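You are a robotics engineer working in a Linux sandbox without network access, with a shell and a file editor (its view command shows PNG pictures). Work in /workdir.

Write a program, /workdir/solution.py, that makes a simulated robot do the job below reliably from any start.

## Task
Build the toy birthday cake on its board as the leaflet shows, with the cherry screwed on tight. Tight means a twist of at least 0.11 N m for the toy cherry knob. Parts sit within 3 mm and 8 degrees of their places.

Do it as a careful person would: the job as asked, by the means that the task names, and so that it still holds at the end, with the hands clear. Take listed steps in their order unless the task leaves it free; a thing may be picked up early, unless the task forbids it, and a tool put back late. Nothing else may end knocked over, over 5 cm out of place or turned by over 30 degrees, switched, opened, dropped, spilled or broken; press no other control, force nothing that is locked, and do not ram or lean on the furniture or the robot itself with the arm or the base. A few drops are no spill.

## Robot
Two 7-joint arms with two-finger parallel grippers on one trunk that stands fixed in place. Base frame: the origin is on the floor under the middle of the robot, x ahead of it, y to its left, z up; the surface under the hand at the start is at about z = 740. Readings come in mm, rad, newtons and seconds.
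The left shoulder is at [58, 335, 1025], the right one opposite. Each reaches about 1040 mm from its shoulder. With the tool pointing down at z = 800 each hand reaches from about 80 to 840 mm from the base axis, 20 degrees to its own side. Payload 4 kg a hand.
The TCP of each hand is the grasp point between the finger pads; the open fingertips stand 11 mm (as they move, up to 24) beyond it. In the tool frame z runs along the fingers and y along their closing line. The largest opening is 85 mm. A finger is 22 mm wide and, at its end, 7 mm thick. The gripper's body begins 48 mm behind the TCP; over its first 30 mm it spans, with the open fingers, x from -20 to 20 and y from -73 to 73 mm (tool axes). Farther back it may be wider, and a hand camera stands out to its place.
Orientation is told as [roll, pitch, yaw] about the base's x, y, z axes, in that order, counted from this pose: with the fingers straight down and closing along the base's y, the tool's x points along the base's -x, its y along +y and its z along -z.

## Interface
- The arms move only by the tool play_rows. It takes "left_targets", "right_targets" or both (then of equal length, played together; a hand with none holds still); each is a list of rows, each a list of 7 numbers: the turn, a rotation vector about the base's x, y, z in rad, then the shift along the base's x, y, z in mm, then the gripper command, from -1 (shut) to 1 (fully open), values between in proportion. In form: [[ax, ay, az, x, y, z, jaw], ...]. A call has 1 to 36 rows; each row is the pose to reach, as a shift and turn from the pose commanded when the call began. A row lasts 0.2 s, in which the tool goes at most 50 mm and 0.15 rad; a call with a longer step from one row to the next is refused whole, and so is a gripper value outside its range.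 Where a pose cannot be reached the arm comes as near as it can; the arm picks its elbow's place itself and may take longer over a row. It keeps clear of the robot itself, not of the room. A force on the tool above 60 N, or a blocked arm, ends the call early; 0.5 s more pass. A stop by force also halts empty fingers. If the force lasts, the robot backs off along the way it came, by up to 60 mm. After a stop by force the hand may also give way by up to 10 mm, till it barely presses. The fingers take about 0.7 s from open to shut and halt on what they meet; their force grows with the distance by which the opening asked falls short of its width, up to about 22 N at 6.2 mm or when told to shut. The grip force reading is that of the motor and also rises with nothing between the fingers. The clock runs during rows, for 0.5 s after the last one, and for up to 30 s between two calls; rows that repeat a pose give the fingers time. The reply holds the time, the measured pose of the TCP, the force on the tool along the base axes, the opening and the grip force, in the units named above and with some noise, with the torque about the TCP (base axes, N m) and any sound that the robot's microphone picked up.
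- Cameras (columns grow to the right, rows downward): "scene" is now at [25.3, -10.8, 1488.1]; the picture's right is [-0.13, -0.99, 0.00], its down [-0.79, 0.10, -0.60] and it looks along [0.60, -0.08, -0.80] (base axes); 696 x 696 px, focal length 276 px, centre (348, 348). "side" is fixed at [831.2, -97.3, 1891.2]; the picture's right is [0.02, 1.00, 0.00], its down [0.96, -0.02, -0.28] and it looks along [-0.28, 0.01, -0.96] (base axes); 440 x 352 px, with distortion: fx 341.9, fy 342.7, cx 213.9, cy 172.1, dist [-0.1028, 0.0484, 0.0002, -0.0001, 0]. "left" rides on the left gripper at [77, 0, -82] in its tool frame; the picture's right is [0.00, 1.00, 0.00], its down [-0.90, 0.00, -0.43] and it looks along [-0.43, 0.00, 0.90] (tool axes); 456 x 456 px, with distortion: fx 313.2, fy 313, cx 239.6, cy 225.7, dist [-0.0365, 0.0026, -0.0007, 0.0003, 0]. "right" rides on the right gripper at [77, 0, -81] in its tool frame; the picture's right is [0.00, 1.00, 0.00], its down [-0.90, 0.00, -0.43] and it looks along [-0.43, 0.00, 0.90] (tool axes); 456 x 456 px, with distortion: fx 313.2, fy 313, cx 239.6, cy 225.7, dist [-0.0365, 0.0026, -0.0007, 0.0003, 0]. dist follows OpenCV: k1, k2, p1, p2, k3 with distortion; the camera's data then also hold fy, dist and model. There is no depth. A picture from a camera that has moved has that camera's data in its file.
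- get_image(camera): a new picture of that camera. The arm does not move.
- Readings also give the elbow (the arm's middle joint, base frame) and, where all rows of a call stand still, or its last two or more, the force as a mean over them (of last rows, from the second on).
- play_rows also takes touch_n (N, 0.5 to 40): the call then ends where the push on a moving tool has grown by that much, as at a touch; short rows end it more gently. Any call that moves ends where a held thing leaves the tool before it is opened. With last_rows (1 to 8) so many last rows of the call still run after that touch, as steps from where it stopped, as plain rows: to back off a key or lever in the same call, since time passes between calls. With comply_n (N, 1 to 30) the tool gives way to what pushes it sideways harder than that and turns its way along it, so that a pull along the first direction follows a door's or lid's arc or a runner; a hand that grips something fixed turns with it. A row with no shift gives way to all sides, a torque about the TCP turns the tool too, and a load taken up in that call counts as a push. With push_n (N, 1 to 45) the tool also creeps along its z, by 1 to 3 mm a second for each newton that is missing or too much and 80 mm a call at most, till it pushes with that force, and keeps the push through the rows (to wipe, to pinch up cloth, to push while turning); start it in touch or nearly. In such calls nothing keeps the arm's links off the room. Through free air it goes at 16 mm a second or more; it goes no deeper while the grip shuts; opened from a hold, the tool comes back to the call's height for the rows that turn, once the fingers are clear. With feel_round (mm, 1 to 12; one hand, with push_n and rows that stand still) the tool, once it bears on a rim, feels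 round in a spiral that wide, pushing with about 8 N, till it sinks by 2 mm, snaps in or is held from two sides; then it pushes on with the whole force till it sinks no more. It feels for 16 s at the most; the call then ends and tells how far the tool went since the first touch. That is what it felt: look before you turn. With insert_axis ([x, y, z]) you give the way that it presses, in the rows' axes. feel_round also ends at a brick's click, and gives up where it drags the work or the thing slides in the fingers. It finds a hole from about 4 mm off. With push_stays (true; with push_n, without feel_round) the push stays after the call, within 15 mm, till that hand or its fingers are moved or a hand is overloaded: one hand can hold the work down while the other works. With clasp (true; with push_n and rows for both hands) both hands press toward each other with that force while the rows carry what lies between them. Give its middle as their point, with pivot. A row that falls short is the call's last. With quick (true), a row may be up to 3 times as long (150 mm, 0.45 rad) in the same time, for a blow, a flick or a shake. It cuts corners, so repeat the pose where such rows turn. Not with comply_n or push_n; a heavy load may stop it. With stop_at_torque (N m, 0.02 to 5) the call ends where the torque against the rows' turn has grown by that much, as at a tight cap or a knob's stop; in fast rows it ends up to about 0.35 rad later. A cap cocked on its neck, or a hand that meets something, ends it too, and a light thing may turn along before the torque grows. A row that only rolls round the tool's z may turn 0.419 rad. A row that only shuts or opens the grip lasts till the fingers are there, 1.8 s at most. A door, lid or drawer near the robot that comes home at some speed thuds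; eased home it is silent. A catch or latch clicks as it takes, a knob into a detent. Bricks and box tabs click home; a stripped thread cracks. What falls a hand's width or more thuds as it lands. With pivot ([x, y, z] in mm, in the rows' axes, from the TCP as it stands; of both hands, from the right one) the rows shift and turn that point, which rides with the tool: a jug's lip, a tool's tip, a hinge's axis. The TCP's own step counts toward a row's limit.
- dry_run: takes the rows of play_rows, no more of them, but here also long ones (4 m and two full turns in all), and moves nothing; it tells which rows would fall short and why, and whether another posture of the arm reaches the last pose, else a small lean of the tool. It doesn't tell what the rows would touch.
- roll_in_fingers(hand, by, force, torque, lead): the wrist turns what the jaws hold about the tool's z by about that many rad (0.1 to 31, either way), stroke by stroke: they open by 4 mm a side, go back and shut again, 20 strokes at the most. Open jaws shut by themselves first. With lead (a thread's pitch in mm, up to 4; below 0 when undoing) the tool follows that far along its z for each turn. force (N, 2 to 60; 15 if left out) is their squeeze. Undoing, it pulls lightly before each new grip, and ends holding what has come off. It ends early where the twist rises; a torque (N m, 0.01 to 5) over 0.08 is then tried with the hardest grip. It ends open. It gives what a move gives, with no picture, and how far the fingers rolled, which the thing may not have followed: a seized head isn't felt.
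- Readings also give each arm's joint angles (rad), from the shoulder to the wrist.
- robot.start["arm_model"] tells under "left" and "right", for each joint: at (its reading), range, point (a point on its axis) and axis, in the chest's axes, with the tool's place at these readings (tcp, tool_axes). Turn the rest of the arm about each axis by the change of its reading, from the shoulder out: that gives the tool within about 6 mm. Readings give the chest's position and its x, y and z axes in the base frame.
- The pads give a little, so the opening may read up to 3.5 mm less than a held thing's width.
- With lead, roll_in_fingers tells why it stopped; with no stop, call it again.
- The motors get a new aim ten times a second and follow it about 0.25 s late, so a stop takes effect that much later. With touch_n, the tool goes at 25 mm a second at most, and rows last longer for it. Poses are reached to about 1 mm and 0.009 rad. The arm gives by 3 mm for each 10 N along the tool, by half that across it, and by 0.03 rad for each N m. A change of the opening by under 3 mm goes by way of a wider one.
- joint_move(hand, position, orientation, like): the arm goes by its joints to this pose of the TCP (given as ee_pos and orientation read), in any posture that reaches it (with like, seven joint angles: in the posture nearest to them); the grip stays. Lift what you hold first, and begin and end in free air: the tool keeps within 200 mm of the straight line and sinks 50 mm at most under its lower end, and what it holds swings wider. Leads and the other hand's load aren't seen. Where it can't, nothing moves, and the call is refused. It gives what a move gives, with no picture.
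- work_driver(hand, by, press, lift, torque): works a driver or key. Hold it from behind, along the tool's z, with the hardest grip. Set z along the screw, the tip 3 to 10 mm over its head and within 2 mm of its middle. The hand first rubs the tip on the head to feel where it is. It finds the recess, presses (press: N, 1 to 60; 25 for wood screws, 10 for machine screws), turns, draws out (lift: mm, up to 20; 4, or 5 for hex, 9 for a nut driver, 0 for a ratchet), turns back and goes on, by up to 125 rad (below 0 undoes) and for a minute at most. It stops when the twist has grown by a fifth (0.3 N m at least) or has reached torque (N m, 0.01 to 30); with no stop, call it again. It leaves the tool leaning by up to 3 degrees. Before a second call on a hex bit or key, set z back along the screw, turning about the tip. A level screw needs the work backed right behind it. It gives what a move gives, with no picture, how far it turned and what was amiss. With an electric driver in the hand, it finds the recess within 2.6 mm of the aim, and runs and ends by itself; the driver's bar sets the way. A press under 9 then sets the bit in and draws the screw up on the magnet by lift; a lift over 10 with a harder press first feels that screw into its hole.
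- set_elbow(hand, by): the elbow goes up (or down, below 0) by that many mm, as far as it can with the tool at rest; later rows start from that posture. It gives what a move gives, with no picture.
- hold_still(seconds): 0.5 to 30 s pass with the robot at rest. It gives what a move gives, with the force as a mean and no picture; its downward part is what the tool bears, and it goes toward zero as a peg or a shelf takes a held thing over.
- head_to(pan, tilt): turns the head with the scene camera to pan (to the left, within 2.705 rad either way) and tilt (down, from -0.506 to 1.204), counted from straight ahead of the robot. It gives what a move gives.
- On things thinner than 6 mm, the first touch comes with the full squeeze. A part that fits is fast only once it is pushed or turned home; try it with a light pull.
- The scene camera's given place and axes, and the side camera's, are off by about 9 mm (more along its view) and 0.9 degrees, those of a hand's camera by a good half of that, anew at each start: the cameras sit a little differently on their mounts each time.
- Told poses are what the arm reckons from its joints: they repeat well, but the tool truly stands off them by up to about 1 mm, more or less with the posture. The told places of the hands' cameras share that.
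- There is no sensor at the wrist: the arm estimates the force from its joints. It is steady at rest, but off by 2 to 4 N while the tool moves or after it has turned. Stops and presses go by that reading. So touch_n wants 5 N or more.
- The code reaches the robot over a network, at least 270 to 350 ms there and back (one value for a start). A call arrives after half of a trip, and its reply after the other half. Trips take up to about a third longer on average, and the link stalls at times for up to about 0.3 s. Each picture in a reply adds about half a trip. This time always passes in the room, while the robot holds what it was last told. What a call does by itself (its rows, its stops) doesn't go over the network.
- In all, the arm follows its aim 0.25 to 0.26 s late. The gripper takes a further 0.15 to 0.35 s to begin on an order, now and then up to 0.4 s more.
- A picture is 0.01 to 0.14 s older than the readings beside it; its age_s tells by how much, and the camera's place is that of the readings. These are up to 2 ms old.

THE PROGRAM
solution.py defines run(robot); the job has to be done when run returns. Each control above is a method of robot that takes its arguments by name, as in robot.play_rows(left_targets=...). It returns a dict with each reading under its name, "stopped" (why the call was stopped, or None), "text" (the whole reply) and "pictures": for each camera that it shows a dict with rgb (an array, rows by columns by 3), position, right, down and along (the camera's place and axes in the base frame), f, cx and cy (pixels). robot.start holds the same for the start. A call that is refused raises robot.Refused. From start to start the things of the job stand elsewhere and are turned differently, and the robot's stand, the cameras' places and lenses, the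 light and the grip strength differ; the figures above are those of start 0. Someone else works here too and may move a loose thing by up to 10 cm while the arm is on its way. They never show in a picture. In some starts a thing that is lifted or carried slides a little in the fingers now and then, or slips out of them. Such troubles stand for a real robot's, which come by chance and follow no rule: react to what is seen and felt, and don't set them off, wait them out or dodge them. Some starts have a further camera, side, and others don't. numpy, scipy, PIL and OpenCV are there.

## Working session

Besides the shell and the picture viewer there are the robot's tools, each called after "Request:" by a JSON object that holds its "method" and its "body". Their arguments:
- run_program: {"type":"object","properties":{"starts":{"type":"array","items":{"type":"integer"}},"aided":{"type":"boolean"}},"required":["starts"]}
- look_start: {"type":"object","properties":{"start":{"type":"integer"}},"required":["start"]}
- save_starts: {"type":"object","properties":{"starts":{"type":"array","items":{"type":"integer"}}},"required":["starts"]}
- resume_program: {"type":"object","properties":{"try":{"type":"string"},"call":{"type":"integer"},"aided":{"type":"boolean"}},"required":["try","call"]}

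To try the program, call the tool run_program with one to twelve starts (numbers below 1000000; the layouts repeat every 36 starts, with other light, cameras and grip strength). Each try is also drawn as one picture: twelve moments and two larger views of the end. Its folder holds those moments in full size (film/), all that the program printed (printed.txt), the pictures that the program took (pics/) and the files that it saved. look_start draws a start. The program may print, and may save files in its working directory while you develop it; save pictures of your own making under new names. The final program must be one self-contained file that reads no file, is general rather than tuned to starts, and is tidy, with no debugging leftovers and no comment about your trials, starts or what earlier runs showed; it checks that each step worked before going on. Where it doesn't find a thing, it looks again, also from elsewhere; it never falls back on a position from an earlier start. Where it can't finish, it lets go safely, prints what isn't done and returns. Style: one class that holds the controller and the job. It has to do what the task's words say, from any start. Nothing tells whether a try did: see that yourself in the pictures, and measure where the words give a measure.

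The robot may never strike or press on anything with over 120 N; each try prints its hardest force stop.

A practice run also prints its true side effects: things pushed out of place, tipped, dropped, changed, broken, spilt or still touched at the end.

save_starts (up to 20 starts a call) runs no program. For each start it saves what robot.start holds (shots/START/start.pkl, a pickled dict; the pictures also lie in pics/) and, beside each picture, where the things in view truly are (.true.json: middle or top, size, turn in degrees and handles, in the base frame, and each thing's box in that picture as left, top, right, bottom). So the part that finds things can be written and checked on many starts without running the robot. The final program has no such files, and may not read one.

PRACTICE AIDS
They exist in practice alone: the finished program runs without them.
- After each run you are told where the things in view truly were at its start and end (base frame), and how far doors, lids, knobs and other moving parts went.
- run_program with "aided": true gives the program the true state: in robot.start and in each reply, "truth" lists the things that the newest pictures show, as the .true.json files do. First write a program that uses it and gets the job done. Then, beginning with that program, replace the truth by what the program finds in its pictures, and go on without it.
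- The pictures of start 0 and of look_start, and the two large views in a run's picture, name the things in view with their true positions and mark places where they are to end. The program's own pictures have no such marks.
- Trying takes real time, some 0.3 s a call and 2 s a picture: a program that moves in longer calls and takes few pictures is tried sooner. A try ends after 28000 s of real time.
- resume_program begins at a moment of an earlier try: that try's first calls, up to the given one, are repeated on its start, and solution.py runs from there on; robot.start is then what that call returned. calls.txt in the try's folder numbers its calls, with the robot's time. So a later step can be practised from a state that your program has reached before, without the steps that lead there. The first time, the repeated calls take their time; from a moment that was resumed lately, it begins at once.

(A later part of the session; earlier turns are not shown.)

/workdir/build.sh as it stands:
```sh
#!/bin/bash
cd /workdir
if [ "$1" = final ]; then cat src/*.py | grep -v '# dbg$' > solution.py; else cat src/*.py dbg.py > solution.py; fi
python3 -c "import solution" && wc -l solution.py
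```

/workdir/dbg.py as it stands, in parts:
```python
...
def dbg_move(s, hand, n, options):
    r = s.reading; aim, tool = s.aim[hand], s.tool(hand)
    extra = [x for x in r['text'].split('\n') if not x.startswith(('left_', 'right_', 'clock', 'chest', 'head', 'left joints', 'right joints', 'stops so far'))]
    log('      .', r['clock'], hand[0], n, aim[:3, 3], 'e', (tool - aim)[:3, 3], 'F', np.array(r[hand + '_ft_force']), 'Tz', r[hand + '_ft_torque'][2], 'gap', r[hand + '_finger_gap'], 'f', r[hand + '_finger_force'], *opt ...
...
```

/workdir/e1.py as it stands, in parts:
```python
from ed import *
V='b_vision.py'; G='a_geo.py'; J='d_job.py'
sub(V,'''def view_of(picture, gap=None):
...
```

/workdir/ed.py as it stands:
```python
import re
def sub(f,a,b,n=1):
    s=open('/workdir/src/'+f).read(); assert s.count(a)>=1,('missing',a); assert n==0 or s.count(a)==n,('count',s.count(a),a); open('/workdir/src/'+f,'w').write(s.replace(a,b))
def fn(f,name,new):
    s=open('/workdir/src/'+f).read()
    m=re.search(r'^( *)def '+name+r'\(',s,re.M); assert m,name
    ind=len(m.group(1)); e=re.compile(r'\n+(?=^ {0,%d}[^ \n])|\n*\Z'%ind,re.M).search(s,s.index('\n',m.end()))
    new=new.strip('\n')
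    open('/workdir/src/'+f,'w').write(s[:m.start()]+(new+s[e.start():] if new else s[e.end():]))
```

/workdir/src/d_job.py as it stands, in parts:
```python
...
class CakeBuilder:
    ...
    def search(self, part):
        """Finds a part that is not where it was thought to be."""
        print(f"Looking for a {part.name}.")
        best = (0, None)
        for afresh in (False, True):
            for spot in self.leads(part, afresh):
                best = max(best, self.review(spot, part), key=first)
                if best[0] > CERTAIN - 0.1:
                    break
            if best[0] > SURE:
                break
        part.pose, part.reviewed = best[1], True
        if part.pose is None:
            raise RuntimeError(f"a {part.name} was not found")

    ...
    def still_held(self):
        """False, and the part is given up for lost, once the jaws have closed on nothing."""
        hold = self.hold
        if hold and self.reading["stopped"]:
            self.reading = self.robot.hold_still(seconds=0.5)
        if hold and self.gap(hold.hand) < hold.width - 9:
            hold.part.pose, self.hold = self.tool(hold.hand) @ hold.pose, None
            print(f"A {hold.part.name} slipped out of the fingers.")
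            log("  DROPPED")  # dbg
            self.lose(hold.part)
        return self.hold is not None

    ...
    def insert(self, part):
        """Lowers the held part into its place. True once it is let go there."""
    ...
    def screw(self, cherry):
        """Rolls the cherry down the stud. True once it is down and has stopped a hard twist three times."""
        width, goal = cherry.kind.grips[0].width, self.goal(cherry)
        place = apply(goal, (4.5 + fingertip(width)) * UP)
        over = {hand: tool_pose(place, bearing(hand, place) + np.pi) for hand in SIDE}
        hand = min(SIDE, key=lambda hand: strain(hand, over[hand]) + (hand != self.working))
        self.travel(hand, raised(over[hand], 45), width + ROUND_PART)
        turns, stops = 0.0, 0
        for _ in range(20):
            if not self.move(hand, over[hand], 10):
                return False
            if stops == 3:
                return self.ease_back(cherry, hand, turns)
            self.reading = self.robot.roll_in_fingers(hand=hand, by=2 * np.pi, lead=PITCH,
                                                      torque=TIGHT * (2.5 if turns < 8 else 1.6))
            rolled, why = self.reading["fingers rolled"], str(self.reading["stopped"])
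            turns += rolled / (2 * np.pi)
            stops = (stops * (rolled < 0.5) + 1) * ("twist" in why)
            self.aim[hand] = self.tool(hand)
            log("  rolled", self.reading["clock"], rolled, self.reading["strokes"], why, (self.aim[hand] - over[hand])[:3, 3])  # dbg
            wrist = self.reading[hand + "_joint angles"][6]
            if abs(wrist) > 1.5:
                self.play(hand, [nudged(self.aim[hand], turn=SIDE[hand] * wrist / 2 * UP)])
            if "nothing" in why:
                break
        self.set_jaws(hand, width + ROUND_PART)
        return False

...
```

```bash
cd /workdir; cat > /tmp/e.py <<'EOF'
import sys; sys.path.insert(0,'/workdir')
from ed import *
sub('d_job.py','f"A {hold.part.name} slipped','f"The {hold.part.name} slipped')
sub('d_job.py','Looking for a {part.name}','Looking for the {part.name}')
sub('d_job.py','f"a {part.name}','f"the {part.name}',3)
sub('d_job.py','''            wrist = self.reading[hand + "_joint angles"][6]
''','''            dbg_move(self, hand, 0, {})  # dbg
            wrist = self.reading[hand + "_joint angles"][6]
''')
EOF
python3 /tmp/e.py; ./build.sh; ls drops.json 2>&1
```

```text
1818 solution.py
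ls: cannot access 'drops.json': No such file or directory
```

Request:
{"method": "run_program", "body": {"starts": [47,48,50,51,52,53,55,57,59,60,61,62]}}

```text
start 47: the program ran to its end; ended at 1491 s after 522 calls; force stops 0; side effects: none; picture: runs/026_start47/film.png
truly, at the start (base frame, mm): chocolate toy slice middle [583.0, 125.0, 758.0], turned 68.0 degrees; pink toy slice middle [403.0, -72.0, 758.0], turned -165.0 degrees; chocolate toy slice middle [618.0, 232.0, 758.0], turned 81.0 degrees; pink toy slice middle [609.0, -561.0, 758.0], turned -92.0 degrees; chocolate toy slice middle [611.0, 348.0, 758.0], turned 179.0 degrees; pink toy slice middle [372.0, 229.0, 758.0], turned 136.0 degrees; six-sided toy cake core middle [619.0, -224.0, 793.0], turned -170.0 degrees; toy sponge disc middle [560.0, -368.0, 747.0], turned -82.0 degrees; toy jam disc middle [387.0, -301.0, 744.0], turned 156.0 degrees; toy cream disc middle [371.0, -422.0, 744.0], turned 91.0 degrees; toy sponge disc middle [699.0, -294.0, 747.0], turned -86.0 degrees; toy icing disc middle [698.0, -422.0, 746.0], turned 142.0 degrees; toy berry middle [764.0, 25.0, 761.0], turned -11.0 degrees; toy candle middle [717.0, 272.0, 783.0], turned -87.0 degrees; toy berry middle [479.0, 204.0, 761.0], turned -174.0 degrees; toy candle middle [721.0, 192.0, 783.0], turned -87.0 degrees
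truly, at the end (base frame, mm): chocolate toy slice middle [620.0, -101.0, 788.0], turned -94.0 degrees; pink toy slice middle [664.0, -75.0, 788.0], turned -33.0 degrees; chocolate toy slice middle [576.0, -25.0, 788.0], turned 148.0 degrees; pink toy slice middle [576.0, -75.0, 788.0], turned -153.0 degrees; chocolate toy slice middle [664.0, -24.0, 788.0], turned 27.0 degrees; pink toy slice middle [620.0, 2.0, 788.0], turned 86.0 degrees; six-sided toy cake core middle [620.0, -49.0, 823.0], turned -151.0 degrees; toy sponge disc middle [620.0, -50.0, 813.0], turned -11.0 degrees; toy jam disc middle [620.0, -50.0, 824.0], turned -160.0 degrees; toy cream disc middle [620.0, -50.0, 833.0], turned 150.0 degrees; toy sponge disc middle [620.0, -50.0, 845.0], turned -61.0 degrees; toy icing disc middle [620.0, -50.0, 858.0], turned -177.0 degrees; toy berry middle [620.0, -104.0, 813.0], turned 33.0 degrees; toy candle middle [620.0, 4.0, 829.0], turned -116.0 degrees; toy berry middle [575.0, -24.0, 813.0], turned 167.0 degrees; toy candle middle [665.0, -76.0, 829.0], turned -104.0 degrees
The berry slipped out of the fingers.
Looking for the berry.
The cake is built and the cherry is tight.

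start 48: the program ran to its end; ended at 1202 s after 455 calls; force stops 0; side effects: none; picture: runs/026_start48/film.png
truly, at the start (base frame, mm): chocolate toy slice middle [653.0, 385.0, 758.0], turned -92.0 degrees; pink toy slice middle [554.0, -237.0, 758.0], turned -59.0 degrees; chocolate toy slice middle [819.0, 409.0, 758.0], turned 102.0 degrees; pink toy slice middle [363.0, -132.0, 758.0], turned -40.0 degrees; chocolate toy slice middle [641.0, 259.0, 758.0], turned 15.0 degrees; pink toy slice middle [429.0, 309.0, 758.0], turned -38.0 degrees; six-sided toy cake core middle [488.0, -375.0, 793.0], turned 35.0 degrees; toy sponge disc middle [891.0, -297.0, 747.0], turned -9.0 degrees; toy jam disc middle [557.0, -468.0, 744.0], turned 100.0 degrees; toy cream disc middle [758.0, -229.0, 744.0], turned -72.0 degrees; toy sponge disc middle [788.0, -371.0, 747.0], turned -133.0 degrees; toy icing disc middle [703.0, -516.0, 746.0], turned -77.0 degrees; toy berry middle [450.0, 149.0, 761.0], turned -177.0 degrees; toy candle middle [775.0, 270.0, 783.0], turned -95.0 degrees; toy berry middle [774.0, 13.0, 761.0], turned 163.0 degrees; toy candle middle [767.0, 190.0, 783.0], turned -95.0 degrees
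truly, at the end (base frame, mm): chocolate toy slice middle [664.0, -24.0, 788.0], turned 28.0 degrees; pink toy slice middle [576.0, -76.0, 788.0], turned -153.0 degrees; chocolate toy slice middle [576.0, -24.0, 788.0], turned 147.0 degrees; pink toy slice middle [665.0, -76.0, 788.0], turned -32.0 degrees; chocolate toy slice middle [620.0, -101.0, 788.0], turned -92.0 degrees; pink toy slice middle [620.0, 1.0, 788.0], turned 86.0 degrees; six-sided toy cake core middle [620.0, -50.0, 823.0], turned 91.0 degrees; toy sponge disc middle [620.0, -50.0, 813.0], turned 26.0 degrees; toy jam disc middle [620.0, -50.0, 824.0], turned 149.0 degrees; toy cream disc middle [620.0, -50.0, 833.0], turned -54.0 degrees; toy sponge disc middle [620.0, -50.0, 845.0], turned -98.0 degrees; toy icing disc middle [620.0, -50.0, 858.0], turned -27.0 degrees; toy berry middle [621.0, -103.0, 813.0], turned 153.0 degrees; toy candle middle [667.0, -77.0, 829.0], turned -126.0 degrees; toy berry middle [574.0, -23.0, 813.0], turned 156.0 degrees; toy candle middle [621.0, 4.0, 829.0], turned -140.0 degrees
Looking for the chocolate slice.
The cake is built and the cherry is tight.

start 50: the program ran to its end; ended at 1246 s after 481 calls; force stops 0; side effects: none; picture: runs/026_start50/film.png
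truly, at the start (base frame, mm): chocolate toy slice middle [482.0, 181.0, 758.0], turned -67.0 degrees; pink toy slice middle [383.0, -76.0, 758.0], turned 77.0 degrees; chocolate toy slice middle [646.0, 177.0, 758.0], turned 177.0 degrees; pink toy slice middle [711.0, -258.0, 758.0], turned 12.0 degrees; chocolate toy slice middle [643.0, 347.0, 758.0], turned 82.0 degrees; pink toy slice middle [497.0, 318.0, 758.0], turned -116.0 degrees; six-sided toy cake core middle [451.0, -488.0, 793.0], turned 110.0 degrees; toy sponge disc middle [539.0, -254.0, 747.0], turned 33.0 degrees; toy jam disc middle [433.0, -370.0, 744.0], turned 97.0 degrees; toy cream disc middle [678.0, -357.0, 744.0], turned 121.0 degrees; toy sponge disc middle [541.0, -412.0, 747.0], turned -30.0 degrees; toy icing disc middle [687.0, -495.0, 746.0], turned 152.0 degrees; toy berry middle [773.0, 370.0, 761.0], turned -58.0 degrees; toy candle middle [733.0, 274.0, 783.0], turned -91.0 degrees; toy berry middle [563.0, 164.0, 761.0], turned 89.0 degrees; toy candle middle [731.0, 194.0, 783.0], turned -91.0 degrees
truly, at the end (base frame, mm): chocolate toy slice middle [576.0, -24.0, 788.0], turned 147.0 degrees; pink toy slice middle [620.0, 1.0, 788.0], turned 86.0 degrees; chocolate toy slice middle [665.0, -25.0, 788.0], turned 26.0 degrees; pink toy slice middle [664.0, -76.0, 788.0], turned -33.0 degrees; chocolate toy slice middle [621.0, -101.0, 788.0], turned -93.0 degrees; pink toy slice middle [576.0, -76.0, 788.0], turned -153.0 degrees; six-sided toy cake core middle [620.0, -51.0, 823.0], turned 149.0 degrees; toy sponge disc middle [621.0, -51.0, 813.0], turned 80.0 degrees; toy jam disc middle [621.0, -51.0, 824.0], turned 129.0 degrees; toy cream disc middle [621.0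, -50.0, 833.0], turned 153.0 degrees; toy sponge disc middle [620.0, -50.0, 845.0], turned 10.0 degrees; toy icing disc middle [620.0, -50.0, 858.0], turned -168.0 degrees; toy berry middle [574.0, -23.0, 813.0], turned -96.0 degrees; toy candle middle [621.0, 3.0, 829.0], turned -122.0 degrees; toy berry middle [621.0, -103.0, 813.0], turned 59.0 degrees; toy candle middle [574.0, -77.0, 829.0], turned -122.0 degrees
The cake is built and the cherry is tight.

start 51: the program ran to its end; ended at 1238 s after 488 calls; force stops 0; side effects: none; picture: runs/026_start51/film.png
truly, at the start (base frame, mm): chocolate toy slice middle [478.0, 453.0, 758.0], turned 116.0 degrees; pink toy slice middle [511.0, -133.0, 758.0], turned 34.0 degrees; chocolate toy slice middle [877.0, 381.0, 758.0], turned 124.0 degrees; pink toy slice middle [620.0, -122.0, 758.0], turned 174.0 degrees; chocolate toy slice middle [505.0, 351.0, 758.0], turned -57.0 degrees; pink toy slice middle [719.0, 516.0, 758.0], turned 72.0 degrees; six-sided toy cake core middle [344.0, -255.0, 793.0], turned -57.0 degrees; toy sponge disc middle [633.0, -262.0, 747.0], turned -96.0 degrees; toy jam disc middle [555.0, -349.0, 744.0], turned -156.0 degrees; toy cream disc middle [769.0, -270.0, 744.0], turned 110.0 degrees; toy sponge disc middle [726.0, -119.0, 747.0], turned 11.0 degrees; toy icing disc middle [503.0, -252.0, 746.0], turned -4.0 degrees; toy berry middle [785.0, 259.0, 761.0], turned -68.0 degrees; toy candle middle [727.0, 368.0, 783.0], turned -91.0 degrees; toy berry middle [381.0, 115.0, 761.0], turned -62.0 degrees; toy candle middle [726.0, 288.0, 783.0], turned -91.0 degrees
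truly, at the end (base frame, mm): chocolate toy slice middle [664.0, 75.0, 788.0], turned 27.0 degrees; pink toy slice middle [620.0, 101.0, 788.0], turned 86.0 degrees; chocolate toy slice middle [576.0, 76.0, 788.0], turned 146.0 degrees; pink toy slice middle [576.0, 24.0, 788.0], turned -153.0 degrees; chocolate toy slice middle [620.0, -1.0, 788.0], turned -93.0 degrees; pink toy slice middle [665.0, 25.0, 788.0], turned -33.0 degrees; six-sided toy cake core middle [620.0, 50.0, 823.0], turned -30.0 degrees; toy sponge disc middle [620.0, 50.0, 813.0], turned -40.0 degrees; toy jam disc middle [620.0, 50.0, 824.0], turned -106.0 degrees; toy cream disc middle [620.0, 50.0, 833.0], turned 144.0 degrees; toy sponge disc middle [620.0, 50.0, 845.0], turned 30.0 degrees; toy icing disc middle [620.0, 50.0, 858.0], turned 15.0 degrees; toy berry middle [666.0, 76.0, 813.0], turned 157.0 degrees; toy candle middle [574.0, 23.0, 829.0], turned -120.0 degrees; toy berry middle [574.0, 77.0, 813.0], turned -76.0 degrees; toy candle middle [621.0, 103.0, 829.0], turned -106.0 degrees
The cake is built and the cherry is tight.

start 52: the program ran to its end; ended at 1256 s after 467 calls; force stops 0; side effects: none; picture: runs/026_start52/film.png
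truly, at the start (base frame, mm): chocolate toy slice middle [393.0, -4.0, 758.0], turned 12.0 degrees; pink toy slice middle [520.0, -248.0, 758.0], turned 9.0 degrees; chocolate toy slice middle [384.0, 135.0, 758.0], turned 40.0 degrees; pink toy slice middle [626.0, -225.0, 758.0], turned -178.0 degrees; chocolate toy slice middle [637.0, 201.0, 758.0], turned -90.0 degrees; pink toy slice middle [482.0, 219.0, 758.0], turned 15.0 degrees; six-sided toy cake core middle [468.0, -501.0, 793.0], turned 134.0 degrees; toy sponge disc middle [654.0, -369.0, 747.0], turned -114.0 degrees; toy jam disc middle [948.0, -254.0, 744.0], turned 80.0 degrees; toy cream disc middle [552.0, -401.0, 744.0], turned 19.0 degrees; toy sponge disc middle [698.0, -244.0, 747.0], turned 176.0 degrees; toy icing disc middle [590.0, -526.0, 746.0], turned -107.0 degrees; toy berry middle [680.0, 362.0, 761.0], turned 38.0 degrees; toy candle middle [725.0, 285.0, 783.0], turned -90.0 degrees; toy berry middle [554.0, 388.0, 761.0], turned 152.0 degrees; toy candle middle [725.0, 205.0, 783.0], turned -90.0 degrees
truly, at the end (base frame, mm): chocolate toy slice middle [665.0, -24.0, 788.0], turned 27.0 degrees; pink toy slice middle [664.0, -75.0, 788.0], turned -33.0 degrees; chocolate toy slice middle [620.0, -100.0, 788.0], turned -93.0 degrees; pink toy slice middle [576.0, -75.0, 788.0], turned -153.0 degrees; chocolate toy slice middle [576.0, -24.0, 788.0], turned 147.0 degrees; pink toy slice middle [620.0, 2.0, 788.0], turned 86.0 degrees; six-sided toy cake core middle [620.0, -49.0, 823.0], turned -151.0 degrees; toy sponge disc middle [620.0, -49.0, 845.0], turned -82.0 degrees; toy jam disc middle [620.0, -49.0, 824.0], turned 59.0 degrees; toy cream disc middle [620.0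, -49.0, 833.0], turned 58.0 degrees; toy sponge disc middle [620.0, -49.0, 813.0], turned -159.0 degrees; toy icing disc middle [620.0, -49.0, 858.0], turned -61.0 degrees; toy berry middle [574.0, -22.0, 813.0], turned 1.0 degrees; toy candle middle [575.0, -76.0, 829.0], turned -120.0 degrees; toy berry middle [666.0, -23.0, 813.0], turned 122.0 degrees; toy candle middle [621.0, 3.0, 829.0], turned -105.0 degrees
The cake is built and the cherry is tight.

start 53: the program ran to its end; ended at 1446 s after 561 calls; force stops 0; side effects: none; picture: runs/026_start53/film.png
truly, at the start (base frame, mm): chocolate toy slice middle [326.0, 1.0, 758.0], turned -113.0 degrees; pink toy slice middle [423.0, -246.0, 758.0], turned -11.0 degrees; chocolate toy slice middle [621.0, 275.0, 758.0], turned -150.0 degrees; pink toy slice middle [638.0, -251.0, 758.0], turned -21.0 degrees; chocolate toy slice middle [616.0, 167.0, 758.0], turned 89.0 degrees; pink toy slice middle [518.0, 292.0, 758.0], turned 123.0 degrees; six-sided toy cake core middle [425.0, -362.0, 793.0], turned -174.0 degrees; toy sponge disc middle [533.0, -368.0, 747.0], turned -67.0 degrees; toy jam disc middle [894.0, -436.0, 744.0], turned 165.0 degrees; toy cream disc middle [741.0, -506.0, 744.0], turned -153.0 degrees; toy sponge disc middle [447.0, -125.0, 747.0], turned 75.0 degrees; toy icing disc middle [495.0, -471.0, 746.0], turned 7.0 degrees; toy berry middle [517.0, 137.0, 761.0], turned -144.0 degrees; toy candle middle [713.0, 283.0, 783.0], turned -94.0 degrees; toy berry middle [409.0, 74.0, 761.0], turned 97.0 degrees; toy candle middle [707.0, 203.0, 783.0], turned -94.0 degrees
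truly, at the end (base frame, mm): chocolate toy slice middle [575.0, -24.0, 788.0], turned 146.0 degrees; pink toy slice middle [575.0, -76.0, 788.0], turned -154.0 degrees; chocolate toy slice middle [619.0, -102.0, 788.0], turned -94.0 degrees; pink toy slice middle [620.0, 1.0, 788.0], turned 86.0 degrees; chocolate toy slice middle [665.0, -25.0, 788.0], turned 26.0 degrees; pink toy slice middle [664.0, -77.0, 788.0], turned -34.0 degrees; six-sided toy cake core middle [620.0, -51.0, 823.0], turned -150.0 degrees; toy sponge disc middle [620.0, -50.0, 845.0], turned -32.0 degrees; toy jam disc middle [620.0, -51.0, 824.0], turned -130.0 degrees; toy cream disc middle [620.0, -50.0, 833.0], turned -103.0 degrees; toy sponge disc middle [620.0, -51.0, 813.0], turned 110.0 degrees; toy icing disc middle [620.0, -50.0, 858.0], turned 58.0 degrees; toy berry middle [619.0, -103.0, 813.0], turned -174.0 degrees; toy candle middle [574.0, -77.0, 829.0], turned -132.0 degrees; toy berry middle [666.0, -24.0, 813.0], turned 82.0 degrees; toy candle middle [620.0, 3.0, 829.0], turned -109.0 degrees
Looking for the chocolate slice.
Looking for the chocolate slice.
Looking for the chocolate slice.
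The cake is built and the cherry is tight.

start 55: the program ran to its end; ended at 1414 s after 549 calls; force stops 0; side effects: none; picture: runs/026_start55/film.png
truly, at the start (base frame, mm): chocolate toy slice middle [530.0, 129.0, 758.0], turned -92.0 degrees; pink toy slice middle [380.0, -74.0, 758.0], turned -171.0 degrees; chocolate toy slice middle [585.0, 339.0, 758.0], turned 4.0 degrees; pink toy slice middle [515.0, -228.0, 758.0], turned -112.0 degrees; chocolate toy slice middle [351.0, 252.0, 758.0], turned -25.0 degrees; pink toy slice middle [349.0, 58.0, 758.0], turned 25.0 degrees; six-sided toy cake core middle [569.0, -550.0, 793.0], turned 93.0 degrees; toy sponge disc middle [649.0, -244.0, 747.0], turned 101.0 degrees; toy jam disc middle [588.0, -336.0, 744.0], turned -76.0 degrees; toy cream disc middle [734.0, -331.0, 744.0], turned -117.0 degrees; toy sponge disc middle [730.0, -530.0, 747.0], turned -123.0 degrees; toy icing disc middle [847.0, -392.0, 746.0], turned -32.0 degrees; toy berry middle [701.0, 395.0, 761.0], turned 174.0 degrees; toy candle middle [709.0, 290.0, 783.0], turned -86.0 degrees; toy berry middle [440.0, 163.0, 761.0], turned 3.0 degrees; toy candle middle [715.0, 210.0, 783.0], turned -86.0 degrees
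truly, at the end (base frame, mm): chocolate toy slice middle [620.0, -100.0, 788.0], turned -91.0 degrees; pink toy slice middle [576.0, -76.0, 788.0], turned -152.0 degrees; chocolate toy slice middle [664.0, -24.0, 788.0], turned 27.0 degrees; pink toy slice middle [620.0, 2.0, 788.0], turned 87.0 degrees; chocolate toy slice middle [576.0, -25.0, 788.0], turned 148.0 degrees; pink toy slice middle [664.0, -75.0, 788.0], turned -32.0 degrees; six-sided toy cake core middle [620.0, -50.0, 823.0], turned -151.0 degrees; toy sponge disc middle [620.0, -50.0, 845.0], turned 118.0 degrees; toy jam disc middle [620.0, -50.0, 824.0], turned -48.0 degrees; toy cream disc middle [620.0, -50.0, 833.0], turned -86.0 degrees; toy sponge disc middle [620.0, -50.0, 813.0], turned -54.0 degrees; toy icing disc middle [620.0, -50.0, 858.0], turned -1.0 degrees; toy berry middle [666.0, -24.0, 813.0], turned 143.0 degrees; toy candle middle [666.0, -76.0, 829.0], turned -115.0 degrees; toy berry middle [575.0, -24.0, 813.0], turned -13.0 degrees; toy candle middle [574.0, -77.0, 829.0], turned -116.0 degrees
Looking for the chocolate slice.
The core slipped out of the fingers.
Looking for the core.
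The jam disc slipped out of the fingers.
Looking for the jam disc.
The cake is built and the cherry is tight.

start 57: the program ran to its end; ended at 1394 s after 558 calls; force stops 0; side effects: none; picture: runs/026_start57/film.png
truly, at the start (base frame, mm): chocolate toy slice middle [631.0, 367.0, 758.0], turned -102.0 degrees; pink toy slice middle [409.0, -321.0, 758.0], turned -111.0 degrees; chocolate toy slice middle [410.0, 63.0, 758.0], turned 31.0 degrees; pink toy slice middle [427.0, -68.0, 758.0], turned 159.0 degrees; chocolate toy slice middle [604.0, 165.0, 758.0], turned 6.0 degrees; pink toy slice middle [437.0, 180.0, 758.0], turned -28.0 degrees; six-sided toy cake core middle [525.0, -446.0, 793.0], turned -78.0 degrees; toy sponge disc middle [660.0, -440.0, 747.0], turned 43.0 degrees; toy jam disc middle [682.0, -331.0, 744.0], turned 70.0 degrees; toy cream disc middle [554.0, -295.0, 744.0], turned 138.0 degrees; toy sponge disc middle [385.0, -159.0, 747.0], turned 89.0 degrees; toy icing disc middle [743.0, -218.0, 746.0], turned 84.0 degrees; toy berry middle [837.0, 198.0, 761.0], turned -32.0 degrees; toy candle middle [725.0, 285.0, 783.0], turned -90.0 degrees; toy berry middle [549.0, 239.0, 761.0], turned 51.0 degrees; toy candle middle [725.0, 205.0, 783.0], turned -90.0 degrees
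truly, at the end (base frame, mm): chocolate toy slice middle [663.0, -25.0, 788.0], turned 27.0 degrees; pink toy slice middle [619.0, 1.0, 788.0], turned 86.0 degrees; chocolate toy slice middle [575.0, -24.0, 788.0], turned 146.0 degrees; pink toy slice middle [662.0, -76.0, 788.0], turned -33.0 degrees; chocolate toy slice middle [619.0, -101.0, 788.0], turned -93.0 degrees; pink toy slice middle [574.0, -75.0, 788.0], turned -153.0 degrees; six-sided toy cake core middle [618.0, -50.0, 823.0], turned -31.0 degrees; toy sponge disc middle [619.0, -50.0, 813.0], turned 92.0 degrees; toy jam disc middle [618.0, -50.0, 824.0], turned 105.0 degrees; toy cream disc middle [618.0, -50.0, 833.0], turned 166.0 degrees; toy sponge disc middle [618.0, -50.0, 845.0], turned 102.0 degrees; toy icing disc middle [618.0, -50.0, 858.0], turned 105.0 degrees; toy berry middle [665.0, -25.0, 813.0], turned -107.0 degrees; toy candle middle [664.0, -77.0, 829.0], turned -121.0 degrees; toy berry middle [619.0, -102.0, 813.0], turned 33.0 degrees; toy candle middle [620.0, 3.0, 829.0], turned -106.0 degrees
Looking for the pink slice.
The cake is built and the cherry is tight.

start 59: the program ran to its end; ended at 1236 s after 464 calls; force stops 0; side effects: none; picture: runs/026_start59/film.png
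truly, at the start (base frame, mm): chocolate toy slice middle [467.0, -108.0, 758.0], turned 66.0 degrees; pink toy slice middle [681.0, -231.0, 758.0], turned -23.0 degrees; chocolate toy slice middle [422.0, 72.0, 758.0], turned 32.0 degrees; pink toy slice middle [536.0, -309.0, 758.0], turned 45.0 degrees; chocolate toy slice middle [561.0, 146.0, 758.0], turned 101.0 degrees; pink toy slice middle [633.0, 246.0, 758.0], turned -1.0 degrees; six-sided toy cake core middle [385.0, -308.0, 793.0], turned 14.0 degrees; toy sponge disc middle [741.0, -491.0, 747.0], turned 67.0 degrees; toy jam disc middle [757.0, -404.0, 744.0], turned -104.0 degrees; toy cream disc middle [901.0, -361.0, 744.0], turned -151.0 degrees; toy sponge disc middle [780.0, -269.0, 747.0], turned -85.0 degrees; toy icing disc middle [574.0, -503.0, 746.0], turned 114.0 degrees; toy berry middle [517.0, 208.0, 761.0], turned 16.0 degrees; toy candle middle [771.0, 318.0, 783.0], turned -85.0 degrees; toy berry middle [883.0, 356.0, 761.0], turned 85.0 degrees; toy candle middle [778.0, 238.0, 783.0], turned -85.0 degrees
truly, at the end (base frame, mm): chocolate toy slice middle [626.0, -24.0, 788.0], turned 147.0 degrees; pink toy slice middle [626.0, -75.0, 788.0], turned -153.0 degrees; chocolate toy slice middle [670.0, -101.0, 788.0], turned -93.0 degrees; pink toy slice middle [714.0, -75.0, 788.0], turned -33.0 degrees; chocolate toy slice middle [715.0, -24.0, 788.0], turned 27.0 degrees; pink toy slice middle [670.0, 1.0, 788.0], turned 87.0 degrees; six-sided toy cake core middle [670.0, -50.0, 823.0], turned 29.0 degrees; toy sponge disc middle [671.0, -50.0, 813.0], turned 107.0 degrees; toy jam disc middle [670.0, -50.0, 824.0], turned -73.0 degrees; toy cream disc middle [670.0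, -50.0, 833.0], turned -111.0 degrees; toy sponge disc middle [670.0, -50.0, 845.0], turned -52.0 degrees; toy icing disc middle [670.0, -50.0, 858.0], turned 166.0 degrees; toy berry middle [716.0, -23.0, 813.0], turned -14.0 degrees; toy candle middle [670.0, 3.0, 829.0], turned -131.0 degrees; toy berry middle [670.0, -103.0, 813.0], turned -37.0 degrees; toy candle middle [624.0, -76.0, 829.0], turned -71.0 degrees
The cake is built and the cherry is tight.

start 60: the program ran to its end; ended at 1162 s after 441 calls; force stops 0; side effects: none; picture: runs/026_start60/film.png
truly, at the start (base frame, mm): chocolate toy slice middle [631.0, 382.0, 758.0], turned 15.0 degrees; pink toy slice middle [409.0, 30.0, 758.0], turned -17.0 degrees; chocolate toy slice middle [494.0, 141.0, 758.0], turned 173.0 degrees; pink toy slice middle [659.0, -428.0, 758.0], turned -56.0 degrees; chocolate toy slice middle [591.0, 190.0, 758.0], turned 9.0 degrees; pink toy slice middle [445.0, 287.0, 758.0], turned -98.0 degrees; six-sided toy cake core middle [559.0, -532.0, 793.0], turned 14.0 degrees; toy sponge disc middle [450.0, -145.0, 747.0], turned -146.0 degrees; toy jam disc middle [480.0, -423.0, 744.0], turned -33.0 degrees; toy cream disc middle [537.0, -268.0, 744.0], turned -172.0 degrees; toy sponge disc middle [755.0, -295.0, 747.0], turned -103.0 degrees; toy icing disc middle [635.0, -236.0, 746.0], turned -73.0 degrees; toy berry middle [618.0, 308.0, 761.0], turned 8.0 degrees; toy candle middle [738.0, 295.0, 783.0], turned -80.0 degrees; toy berry middle [665.0, 154.0, 761.0], turned -171.0 degrees; toy candle middle [752.0, 217.0, 783.0], turned -80.0 degrees
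truly, at the end (base frame, mm): chocolate toy slice middle [664.0, -25.0, 788.0], turned 27.0 degrees; pink toy slice middle [664.0, -76.0, 788.0], turned -32.0 degrees; chocolate toy slice middle [620.0, -101.0, 788.0], turned -93.0 degrees; pink toy slice middle [575.0, -76.0, 788.0], turned -153.0 degrees; chocolate toy slice middle [575.0, -24.0, 788.0], turned 146.0 degrees; pink toy slice middle [620.0, 1.0, 788.0], turned 87.0 degrees; six-sided toy cake core middle [620.0, -50.0, 823.0], turned 90.0 degrees; toy sponge disc middle [620.0, -50.0, 845.0], turned -142.0 degrees; toy jam disc middle [620.0, -50.0, 824.0], turned 9.0 degrees; toy cream disc middle [619.0, -50.0, 833.0], turned -145.0 degrees; toy sponge disc middle [620.0, -50.0, 813.0], turned -54.0 degrees; toy icing disc middle [619.0, -50.0, 858.0], turned -54.0 degrees; toy berry middle [665.0, -24.0, 813.0], turned -21.0 degrees; toy candle middle [574.0, -77.0, 829.0], turned -110.0 degrees; toy berry middle [574.0, -23.0, 813.0], turned 173.0 degrees; toy candle middle [666.0, -76.0, 829.0], turned -110.0 degrees
The cake is built and the cherry is tight.

start 61: the program ran to its end; ended at 273 s after 122 calls; force stops 0; side effects: none; picture: runs/026_start61/film.png
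truly, at the start (base frame, mm): chocolate toy slice middle [606.0, 273.0, 758.0], turned 107.0 degrees; pink toy slice middle [630.0, -238.0, 758.0], turned 39.0 degrees; chocolate toy slice middle [368.0, -10.0, 758.0], turned 162.0 degrees; pink toy slice middle [546.0, -352.0, 758.0], turned 169.0 degrees; chocolate toy slice middle [569.0, 122.0, 758.0], turned 89.0 degrees; pink toy slice middle [464.0, 101.0, 758.0], turned -179.0 degrees; six-sided toy cake core middle [426.0, -139.0, 793.0], turned 7.0 degrees; toy sponge disc middle [478.0, -493.0, 747.0], turned 135.0 degrees; toy jam disc middle [447.0, -344.0, 744.0], turned -99.0 degrees; toy cream disc middle [663.0, -351.0, 744.0], turned -66.0 degrees; toy sponge disc middle [757.0, -352.0, 747.0], turned 51.0 degrees; toy icing disc middle [684.0, -504.0, 746.0], turned 90.0 degrees; toy berry middle [836.0, 346.0, 761.0], turned -99.0 degrees; toy candle middle [725.0, 285.0, 783.0], turned -90.0 degrees; toy berry middle [663.0, 115.0, 761.0], turned -77.0 degrees; toy candle middle [725.0, 205.0, 783.0], turned -90.0 degrees
truly, at the end (base frame, mm): chocolate toy slice middle [665.0, -25.0, 788.0], turned 29.0 degrees; pink toy slice middle [630.0, -238.0, 758.0], turned 39.0 degrees; chocolate toy slice middle [527.0, 160.0, 758.0], turned -82.0 degrees; pink toy slice middle [546.0, -352.0, 758.0], turned 169.0 degrees; chocolate toy slice middle [576.0, -24.0, 788.0], turned 150.0 degrees; pink toy slice middle [464.0, 101.0, 758.0], turned -179.0 degrees; six-sided toy cake core middle [426.0, -139.0, 793.0], turned 7.0 degrees; toy sponge disc middle [478.0, -493.0, 747.0], turned 135.0 degrees; toy jam disc middle [447.0, -344.0, 744.0], turned -99.0 degrees; toy cream disc middle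 [663.0, -351.0, 744.0], turned -66.0 degrees; toy sponge disc middle [757.0, -352.0, 747.0], turned 51.0 degrees; toy icing disc middle [684.0, -504.0, 746.0], turned 90.0 degrees; toy berry middle [836.0, 346.0, 761.0], turned -99.0 degrees; toy candle middle [725.0, 285.0, 783.0], turned -90.0 degrees; toy berry middle [663.0, 115.0, 761.0], turned -77.0 degrees; toy candle middle [725.0, 205.0, 783.0], turned -90.0 degrees
Stopped: it found no way there; nothing moved
Not done: chocolate slice, pink slice, pink slice, pink slice, core, sponge disc, jam disc, cream disc, sponge disc, icing disc, cherry, berry, berry, berry, candle, candle, candle

start 62: the program ran to its end; ended at 1227 s after 470 calls; force stops 0; side effects: none; picture: runs/026_start62/film.png
truly, at the start (base frame, mm): chocolate toy slice middle [449.0, 276.0, 758.0], turned -154.0 degrees; pink toy slice middle [719.0, -231.0, 758.0], turned 177.0 degrees; chocolate toy slice middle [503.0, 132.0, 758.0], turned -179.0 degrees; pink toy slice middle [667.0, -562.0, 758.0], turned 158.0 degrees; chocolate toy slice middle [465.0, 6.0, 758.0], turned -109.0 degrees; pink toy slice middle [612.0, 149.0, 758.0], turned 134.0 degrees; six-sided toy cake core middle [544.0, -367.0, 793.0], turned 179.0 degrees; toy sponge disc middle [455.0, -350.0, 747.0], turned 129.0 degrees; toy jam disc middle [686.0, -414.0, 744.0], turned -86.0 degrees; toy cream disc middle [788.0, -373.0, 744.0], turned 148.0 degrees; toy sponge disc middle [945.0, -374.0, 747.0], turned -118.0 degrees; toy icing disc middle [627.0, -274.0, 746.0], turned 18.0 degrees; toy berry middle [564.0, 318.0, 761.0], turned -132.0 degrees; toy candle middle [775.0, 285.0, 783.0], turned -90.0 degrees;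 toy berry middle [911.0, 220.0, 761.0], turned -82.0 degrees; toy candle middle [775.0, 205.0, 783.0], turned -90.0 degrees
truly, at the end (base frame, mm): chocolate toy slice middle [714.0, -24.0, 788.0], turned 29.0 degrees; pink toy slice middle [714.0, -75.0, 788.0], turned -31.0 degrees; chocolate toy slice middle [670.0, -101.0, 788.0], turned -92.0 degrees; pink toy slice middle [626.0, -75.0, 788.0], turned -152.0 degrees; chocolate toy slice middle [625.0, -24.0, 788.0], turned 148.0 degrees; pink toy slice middle [670.0, 1.0, 788.0], turned 88.0 degrees; six-sided toy cake core middle [670.0, -50.0, 823.0], turned -149.0 degrees; toy sponge disc middle [670.0, -50.0, 845.0], turned 162.0 degrees; toy jam disc middle [670.0, -50.0, 824.0], turned -53.0 degrees; toy cream disc middle [670.0, -50.0, 833.0], turned -178.0 degrees; toy sponge disc middle [670.0, -50.0, 813.0], turned -115.0 degrees; toy icing disc middle [670.0, -49.0, 858.0], turned 44.0 degrees; toy berry middle [623.0, -23.0, 813.0], turned -163.0 degrees; toy candle middle [670.0, 3.0, 829.0], turned -135.0 degrees; toy berry middle [716.0, -23.0, 813.0], turned -171.0 degrees; toy candle middle [715.0, -76.0, 829.0], turned -105.0 degrees
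The cake is built and the cherry is tight.
```

```bash
cd /workdir; tail -32 runs/026_start61/log.txt | cut -c1-260; grep -h "astray" runs/02[2-6]*/log.txt | cut -c1-120 | head -40
```

```text
  confirm p23 sup 0.94 bel 0.92 seen 1.00 [ 0.2  0.6 -0.1]
      . 233.4 l 2 [369.3  -8.3 825. ] e [-0.4 -0.5 -0.6] F [-2.3  2.9  1. ] Tz 0.0 gap 64.0 f 0.0
      . 236.2 l 10 [369.3  -8.3 775. ] e [ 0.6  0.  -0.2] F [ 1.3 -1.6 -1.3] Tz 0.0 gap 64.0 f 0.0 8
      . 238.0 l 2 [369.5  -8.3 774.9] e [ 0.3 -0.1 -0.2] F [-0.2 -1.9 -1. ] Tz 0.0 gap 49.9 f 34.6
      . 240.2 l 7 [369.3  -8.3 825. ] e [ 0.4  0.8 -0.2] F [ 1.7 -1.1 -4.2] Tz -0.17 gap 49.9 f 34.4
  setting 0.4
      . 244.9 l 19 [ 618.8 -100.9  879.1] e [-0.3  0.1 -0.5] F [ 0.4 -5.4 -2.5] Tz 0.0 gap 49.9 f 34.9
      . 246.6 l 4 [ 618.8 -100.9  834.8] e [ 0.4 -0.1 -0.3] F [ 1.5 -3.  -0.8] Tz 0.07 gap 49.9 f 34.6
      pic p24 left 49.9 [0.03, -0.04, 0.53]
  hold p24 0.81 [-0.3  0.  -0. ] -0.2 0.81 [-0.3  0.  -0.1] -0.3 
  NOTE upside down
  board p24 sup 0.72 seen 0.49 [-0.4 -0.1 -0.1] sup 0.72 seen 0.49 [-0.4 -0.1 -0.1]
  setting inf
      . 251.0 l 12 [568.2 161.6 879.1] e [-0.1  0.   0.1] F [ 1.6 -1.3 -1.8] Tz -0.02 gap 49.9 f 34.8
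      . 252.8 l 5 [568.2 161.6 804.8] e [-0.3  0.3  0.2] F [ 1.5 -2.8 -1.9] Tz 0.03 gap 49.9 f 35.0
      pic p25 left 49.9 [-0.03, 0.1, 0.64]
  hold p25 0.85 [-0.   0.1  0. ] -0.2 0.85 [-0.   0.1  0. ] -0.3 
  NOTE upside down
      . 256.2 l 27 [571.2 161.6 766.6] e [-3.5  0.1 26.4] F [ 0.3 -4.1 -3.5] Tz -0.51 gap 49.9 f 34.4 >> left hand out of reach, approached as far as the arm can: row 9 (row 9: joint 6 at its end (1 is at 
      . 257.2 l 24 [571.8 161.6 739.5] e [-4.9  0.2 53.2] F [-1.1  2.4  1.2] Tz 0.29 gap 49.9 f 35.1 6 >> left hand out of reach, approached as far as the arm can: row 1 (row 1: joint 6 at its end (1 is at 
      . 258.5 l 2 [566.9 161.8 790.2] e [0.  0.3 1.7] F [-3.   1.5  3.6] Tz 0.04 gap 49.9 f 34.5
      . 260.7 l 2 [566.9 161.8 790.2] e [0.1 0.3 1.8] F [-1.8  1.9  1. ] Tz 0.2 gap 59.2 f 0.0
      . 262.1 l 4 [566.9 161.8 840.2] e [ -0.7   0.7 -24.7] F [-0.8  2.1  1.5] Tz 0.01 gap 59.2 f 0.0 >> left hand out of reach, approached as far as the arm can: row 3 (row 3: joint 6 at its end (1 is at 
  plan 2.0 (direct 2.0) ('left', 0) -15 [541.9 160.2 766.5] pick 1.1 
      . 263.4 l 6 [566.9 162.3 889.1] e [ -2.6   0.4 -59.3] F [ 0.3  1.6 -0.1] Tz -0.05 gap 59.2 f 0.1 >> left hand out of reach, approached as far as the arm can: row 1 (row 1: joint 6 at its end (1 is at 
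  astray False [-0.04, 0.19, -0.18, -0.17, 0.12, 0.09, -0.05]
      . 264.6 l 8 [ 535.1  169.6 1019.1] e [  23.9   -6.  -161.8] F [0.2 1.6 0.7] Tz -0.07 gap 59.2 f 0.1 >> left hand out of reach, approached as far as the arm can: row 2 (row 2: joint 6 at its end (1 is at 
      . 266.0 l 17 [ 330.  450. 1050.] e [ 229.1 -285.7 -183.6] F [0.7 1.7 2.6] Tz -0.01 gap 59.2 f 0.0 >> left hand out of reach, approached as far as the arm can: row 1 (row 1: joint 6 at its end (1 is at 
  astray False [0.58, 1.28, -0.32, -1.39, 0.08, 0.76, -0.79]
      . 267.0 l 7 [ 538.   169.2 1019.1] e [  19.    -4.2 -137.6] F [0.6 2.  0. ] Tz -0.03 gap 59.2 f 0.1 >> left hand out of reach, approached as far as the arm can: row 1 (row 1: joint 6 at its end (1 is at 
  swing left [ 330.  450. 1050.] [-0.3  0.6 -0.1] None
      . 272.7 l 2 [ 330.  450. 1050.] e [ 0.2 -0.7 -0.1] F [-0.2  1.3  1.8] Tz 0.0 gap 59.2 f 0.0
  astray True [-0.73, 0.28, -1.22, -0.02, 0.59, 0.15, -0.55]
  astray True [0.25, 0.07, 0.81, 0.02, -0.72, 0.13, 0.28]
  astray True [-0.63, 0.27, -1.07, -0.02, 0.75, 0.22, -0.65]
  astray True [0.9, -0.04, 0.87, 0.02, 0.05, 0.0, -0.04]
  astray True [-0.57, 0.17, -0.88, -0.02, 0.59, 0.13, -0.54]
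  astray False [-0.31, 0.06, -0.17, 0.42, -0.35, -0.64, 2.05]
  astray True [0.6, 0.05, 0.84, 0.03, -0.31, 0.03, 0.29]
  astray True [-0.59, 0.23, -0.99, -0.02, 0.69, 0.18, -0.59]
  astray True [1.01, -0.05, 0.97, 0.02, 0.06, 0.01, -0.06]
  astray True [0.6, 0.13, 0.95, 0.03, -0.65, 0.14, 0.57]
  astray False [-0.18, 0.19, -0.17, 0.34, 0.04, -1.15, 1.07]
  astray True [-0.09, 0.07, -0.89, -0.03, 0.82, -0.0, -0.14]
  astray True [-0.46, 0.19, -0.89, -0.02, 0.82, -0.2, -0.6]
  astray True [-0.47, 0.12, -0.81, -0.02, 0.42, 0.07, -0.34]
  astray True [0.42, 0.19, 1.05, 0.02, -0.75, -0.17, 0.55]
  astray True [-0.54, 0.22, -0.98, -0.02, 0.72, 0.18, -0.56]
  astray True [-0.48, 0.16, -0.84, -0.02, 0.54, 0.23, -0.41]
  astray True [0.26, 0.08, 0.8, 0.01, -0.71, -0.17, 0.29]
  astray True [-0.6, 0.27, -1.04, -0.02, 1.16, 0.03, -0.96]
  astray True [0.88, -0.04, 0.85, 0.02, 0.04, 0.01, -0.04]
  astray True [0.8, -0.04, 0.78, 0.02, 0.04, -0.0, -0.04]
  astray True [-0.74, 0.1, -0.91, -0.02, 0.22, 0.02, -0.23]
  astray True [-0.52, 0.13, -0.84, -0.01, 0.41, 0.06, -0.36]
  astray True [1.07, -0.07, 1.02, 0.03, 0.07, -0.0, -0.08]
  astray True [-0.47, 0.15, -0.82, -0.02, 0.53, 0.23, -0.4]
  astray True [0.54, 0.11, 0.84, 0.02, -0.66, 0.0, 0.6]
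  astray True [-0.17, 0.1, -0.93, -0.02, 0.78, 0.04, -0.24]
  astray True [-0.39, 0.14, -0.81, -0.02, 0.67, 0.02, -0.45]
  astray True [-0.46, 0.19, -0.9, -0.02, 0.69, 0.17, -0.5]
  astray True [0.37, 0.12, 0.94, 0.03, -0.76, 0.16, 0.42]
  astray True [-0.49, 0.21, -0.97, -0.02, 0.74, 0.19, -0.54]
  astray True [-0.5, 0.28, -1.12, -0.03, 0.89, 0.27, -0.6]
  astray True [0.51, 0.13, 0.9, 0.03, -0.63, 0.15, 0.51]
  astray True [-0.41, 0.19, -0.95, -0.02, 0.81, -0.01, -0.52]
  astray True [-0.28, 0.13, -0.85, -0.02, 0.65, 0.03, -0.36]
  astray True [0.89, -0.04, 0.86, 0.02, 0.04, 0.0, -0.04]
  astray True [-0.49, 0.17, -0.87, -0.02, 0.63, 0.14, -0.51]
  astray True [-0.56, 0.34, -1.18, -0.02, 1.11, -0.16, -0.84]
  astray True [0.33, 0.12, 0.95, 0.02, -0.8, 0.16, 0.38]
  astray True [-0.23, 0.1, -0.8, -0.0, 0.66, -0.03, -0.29]
```

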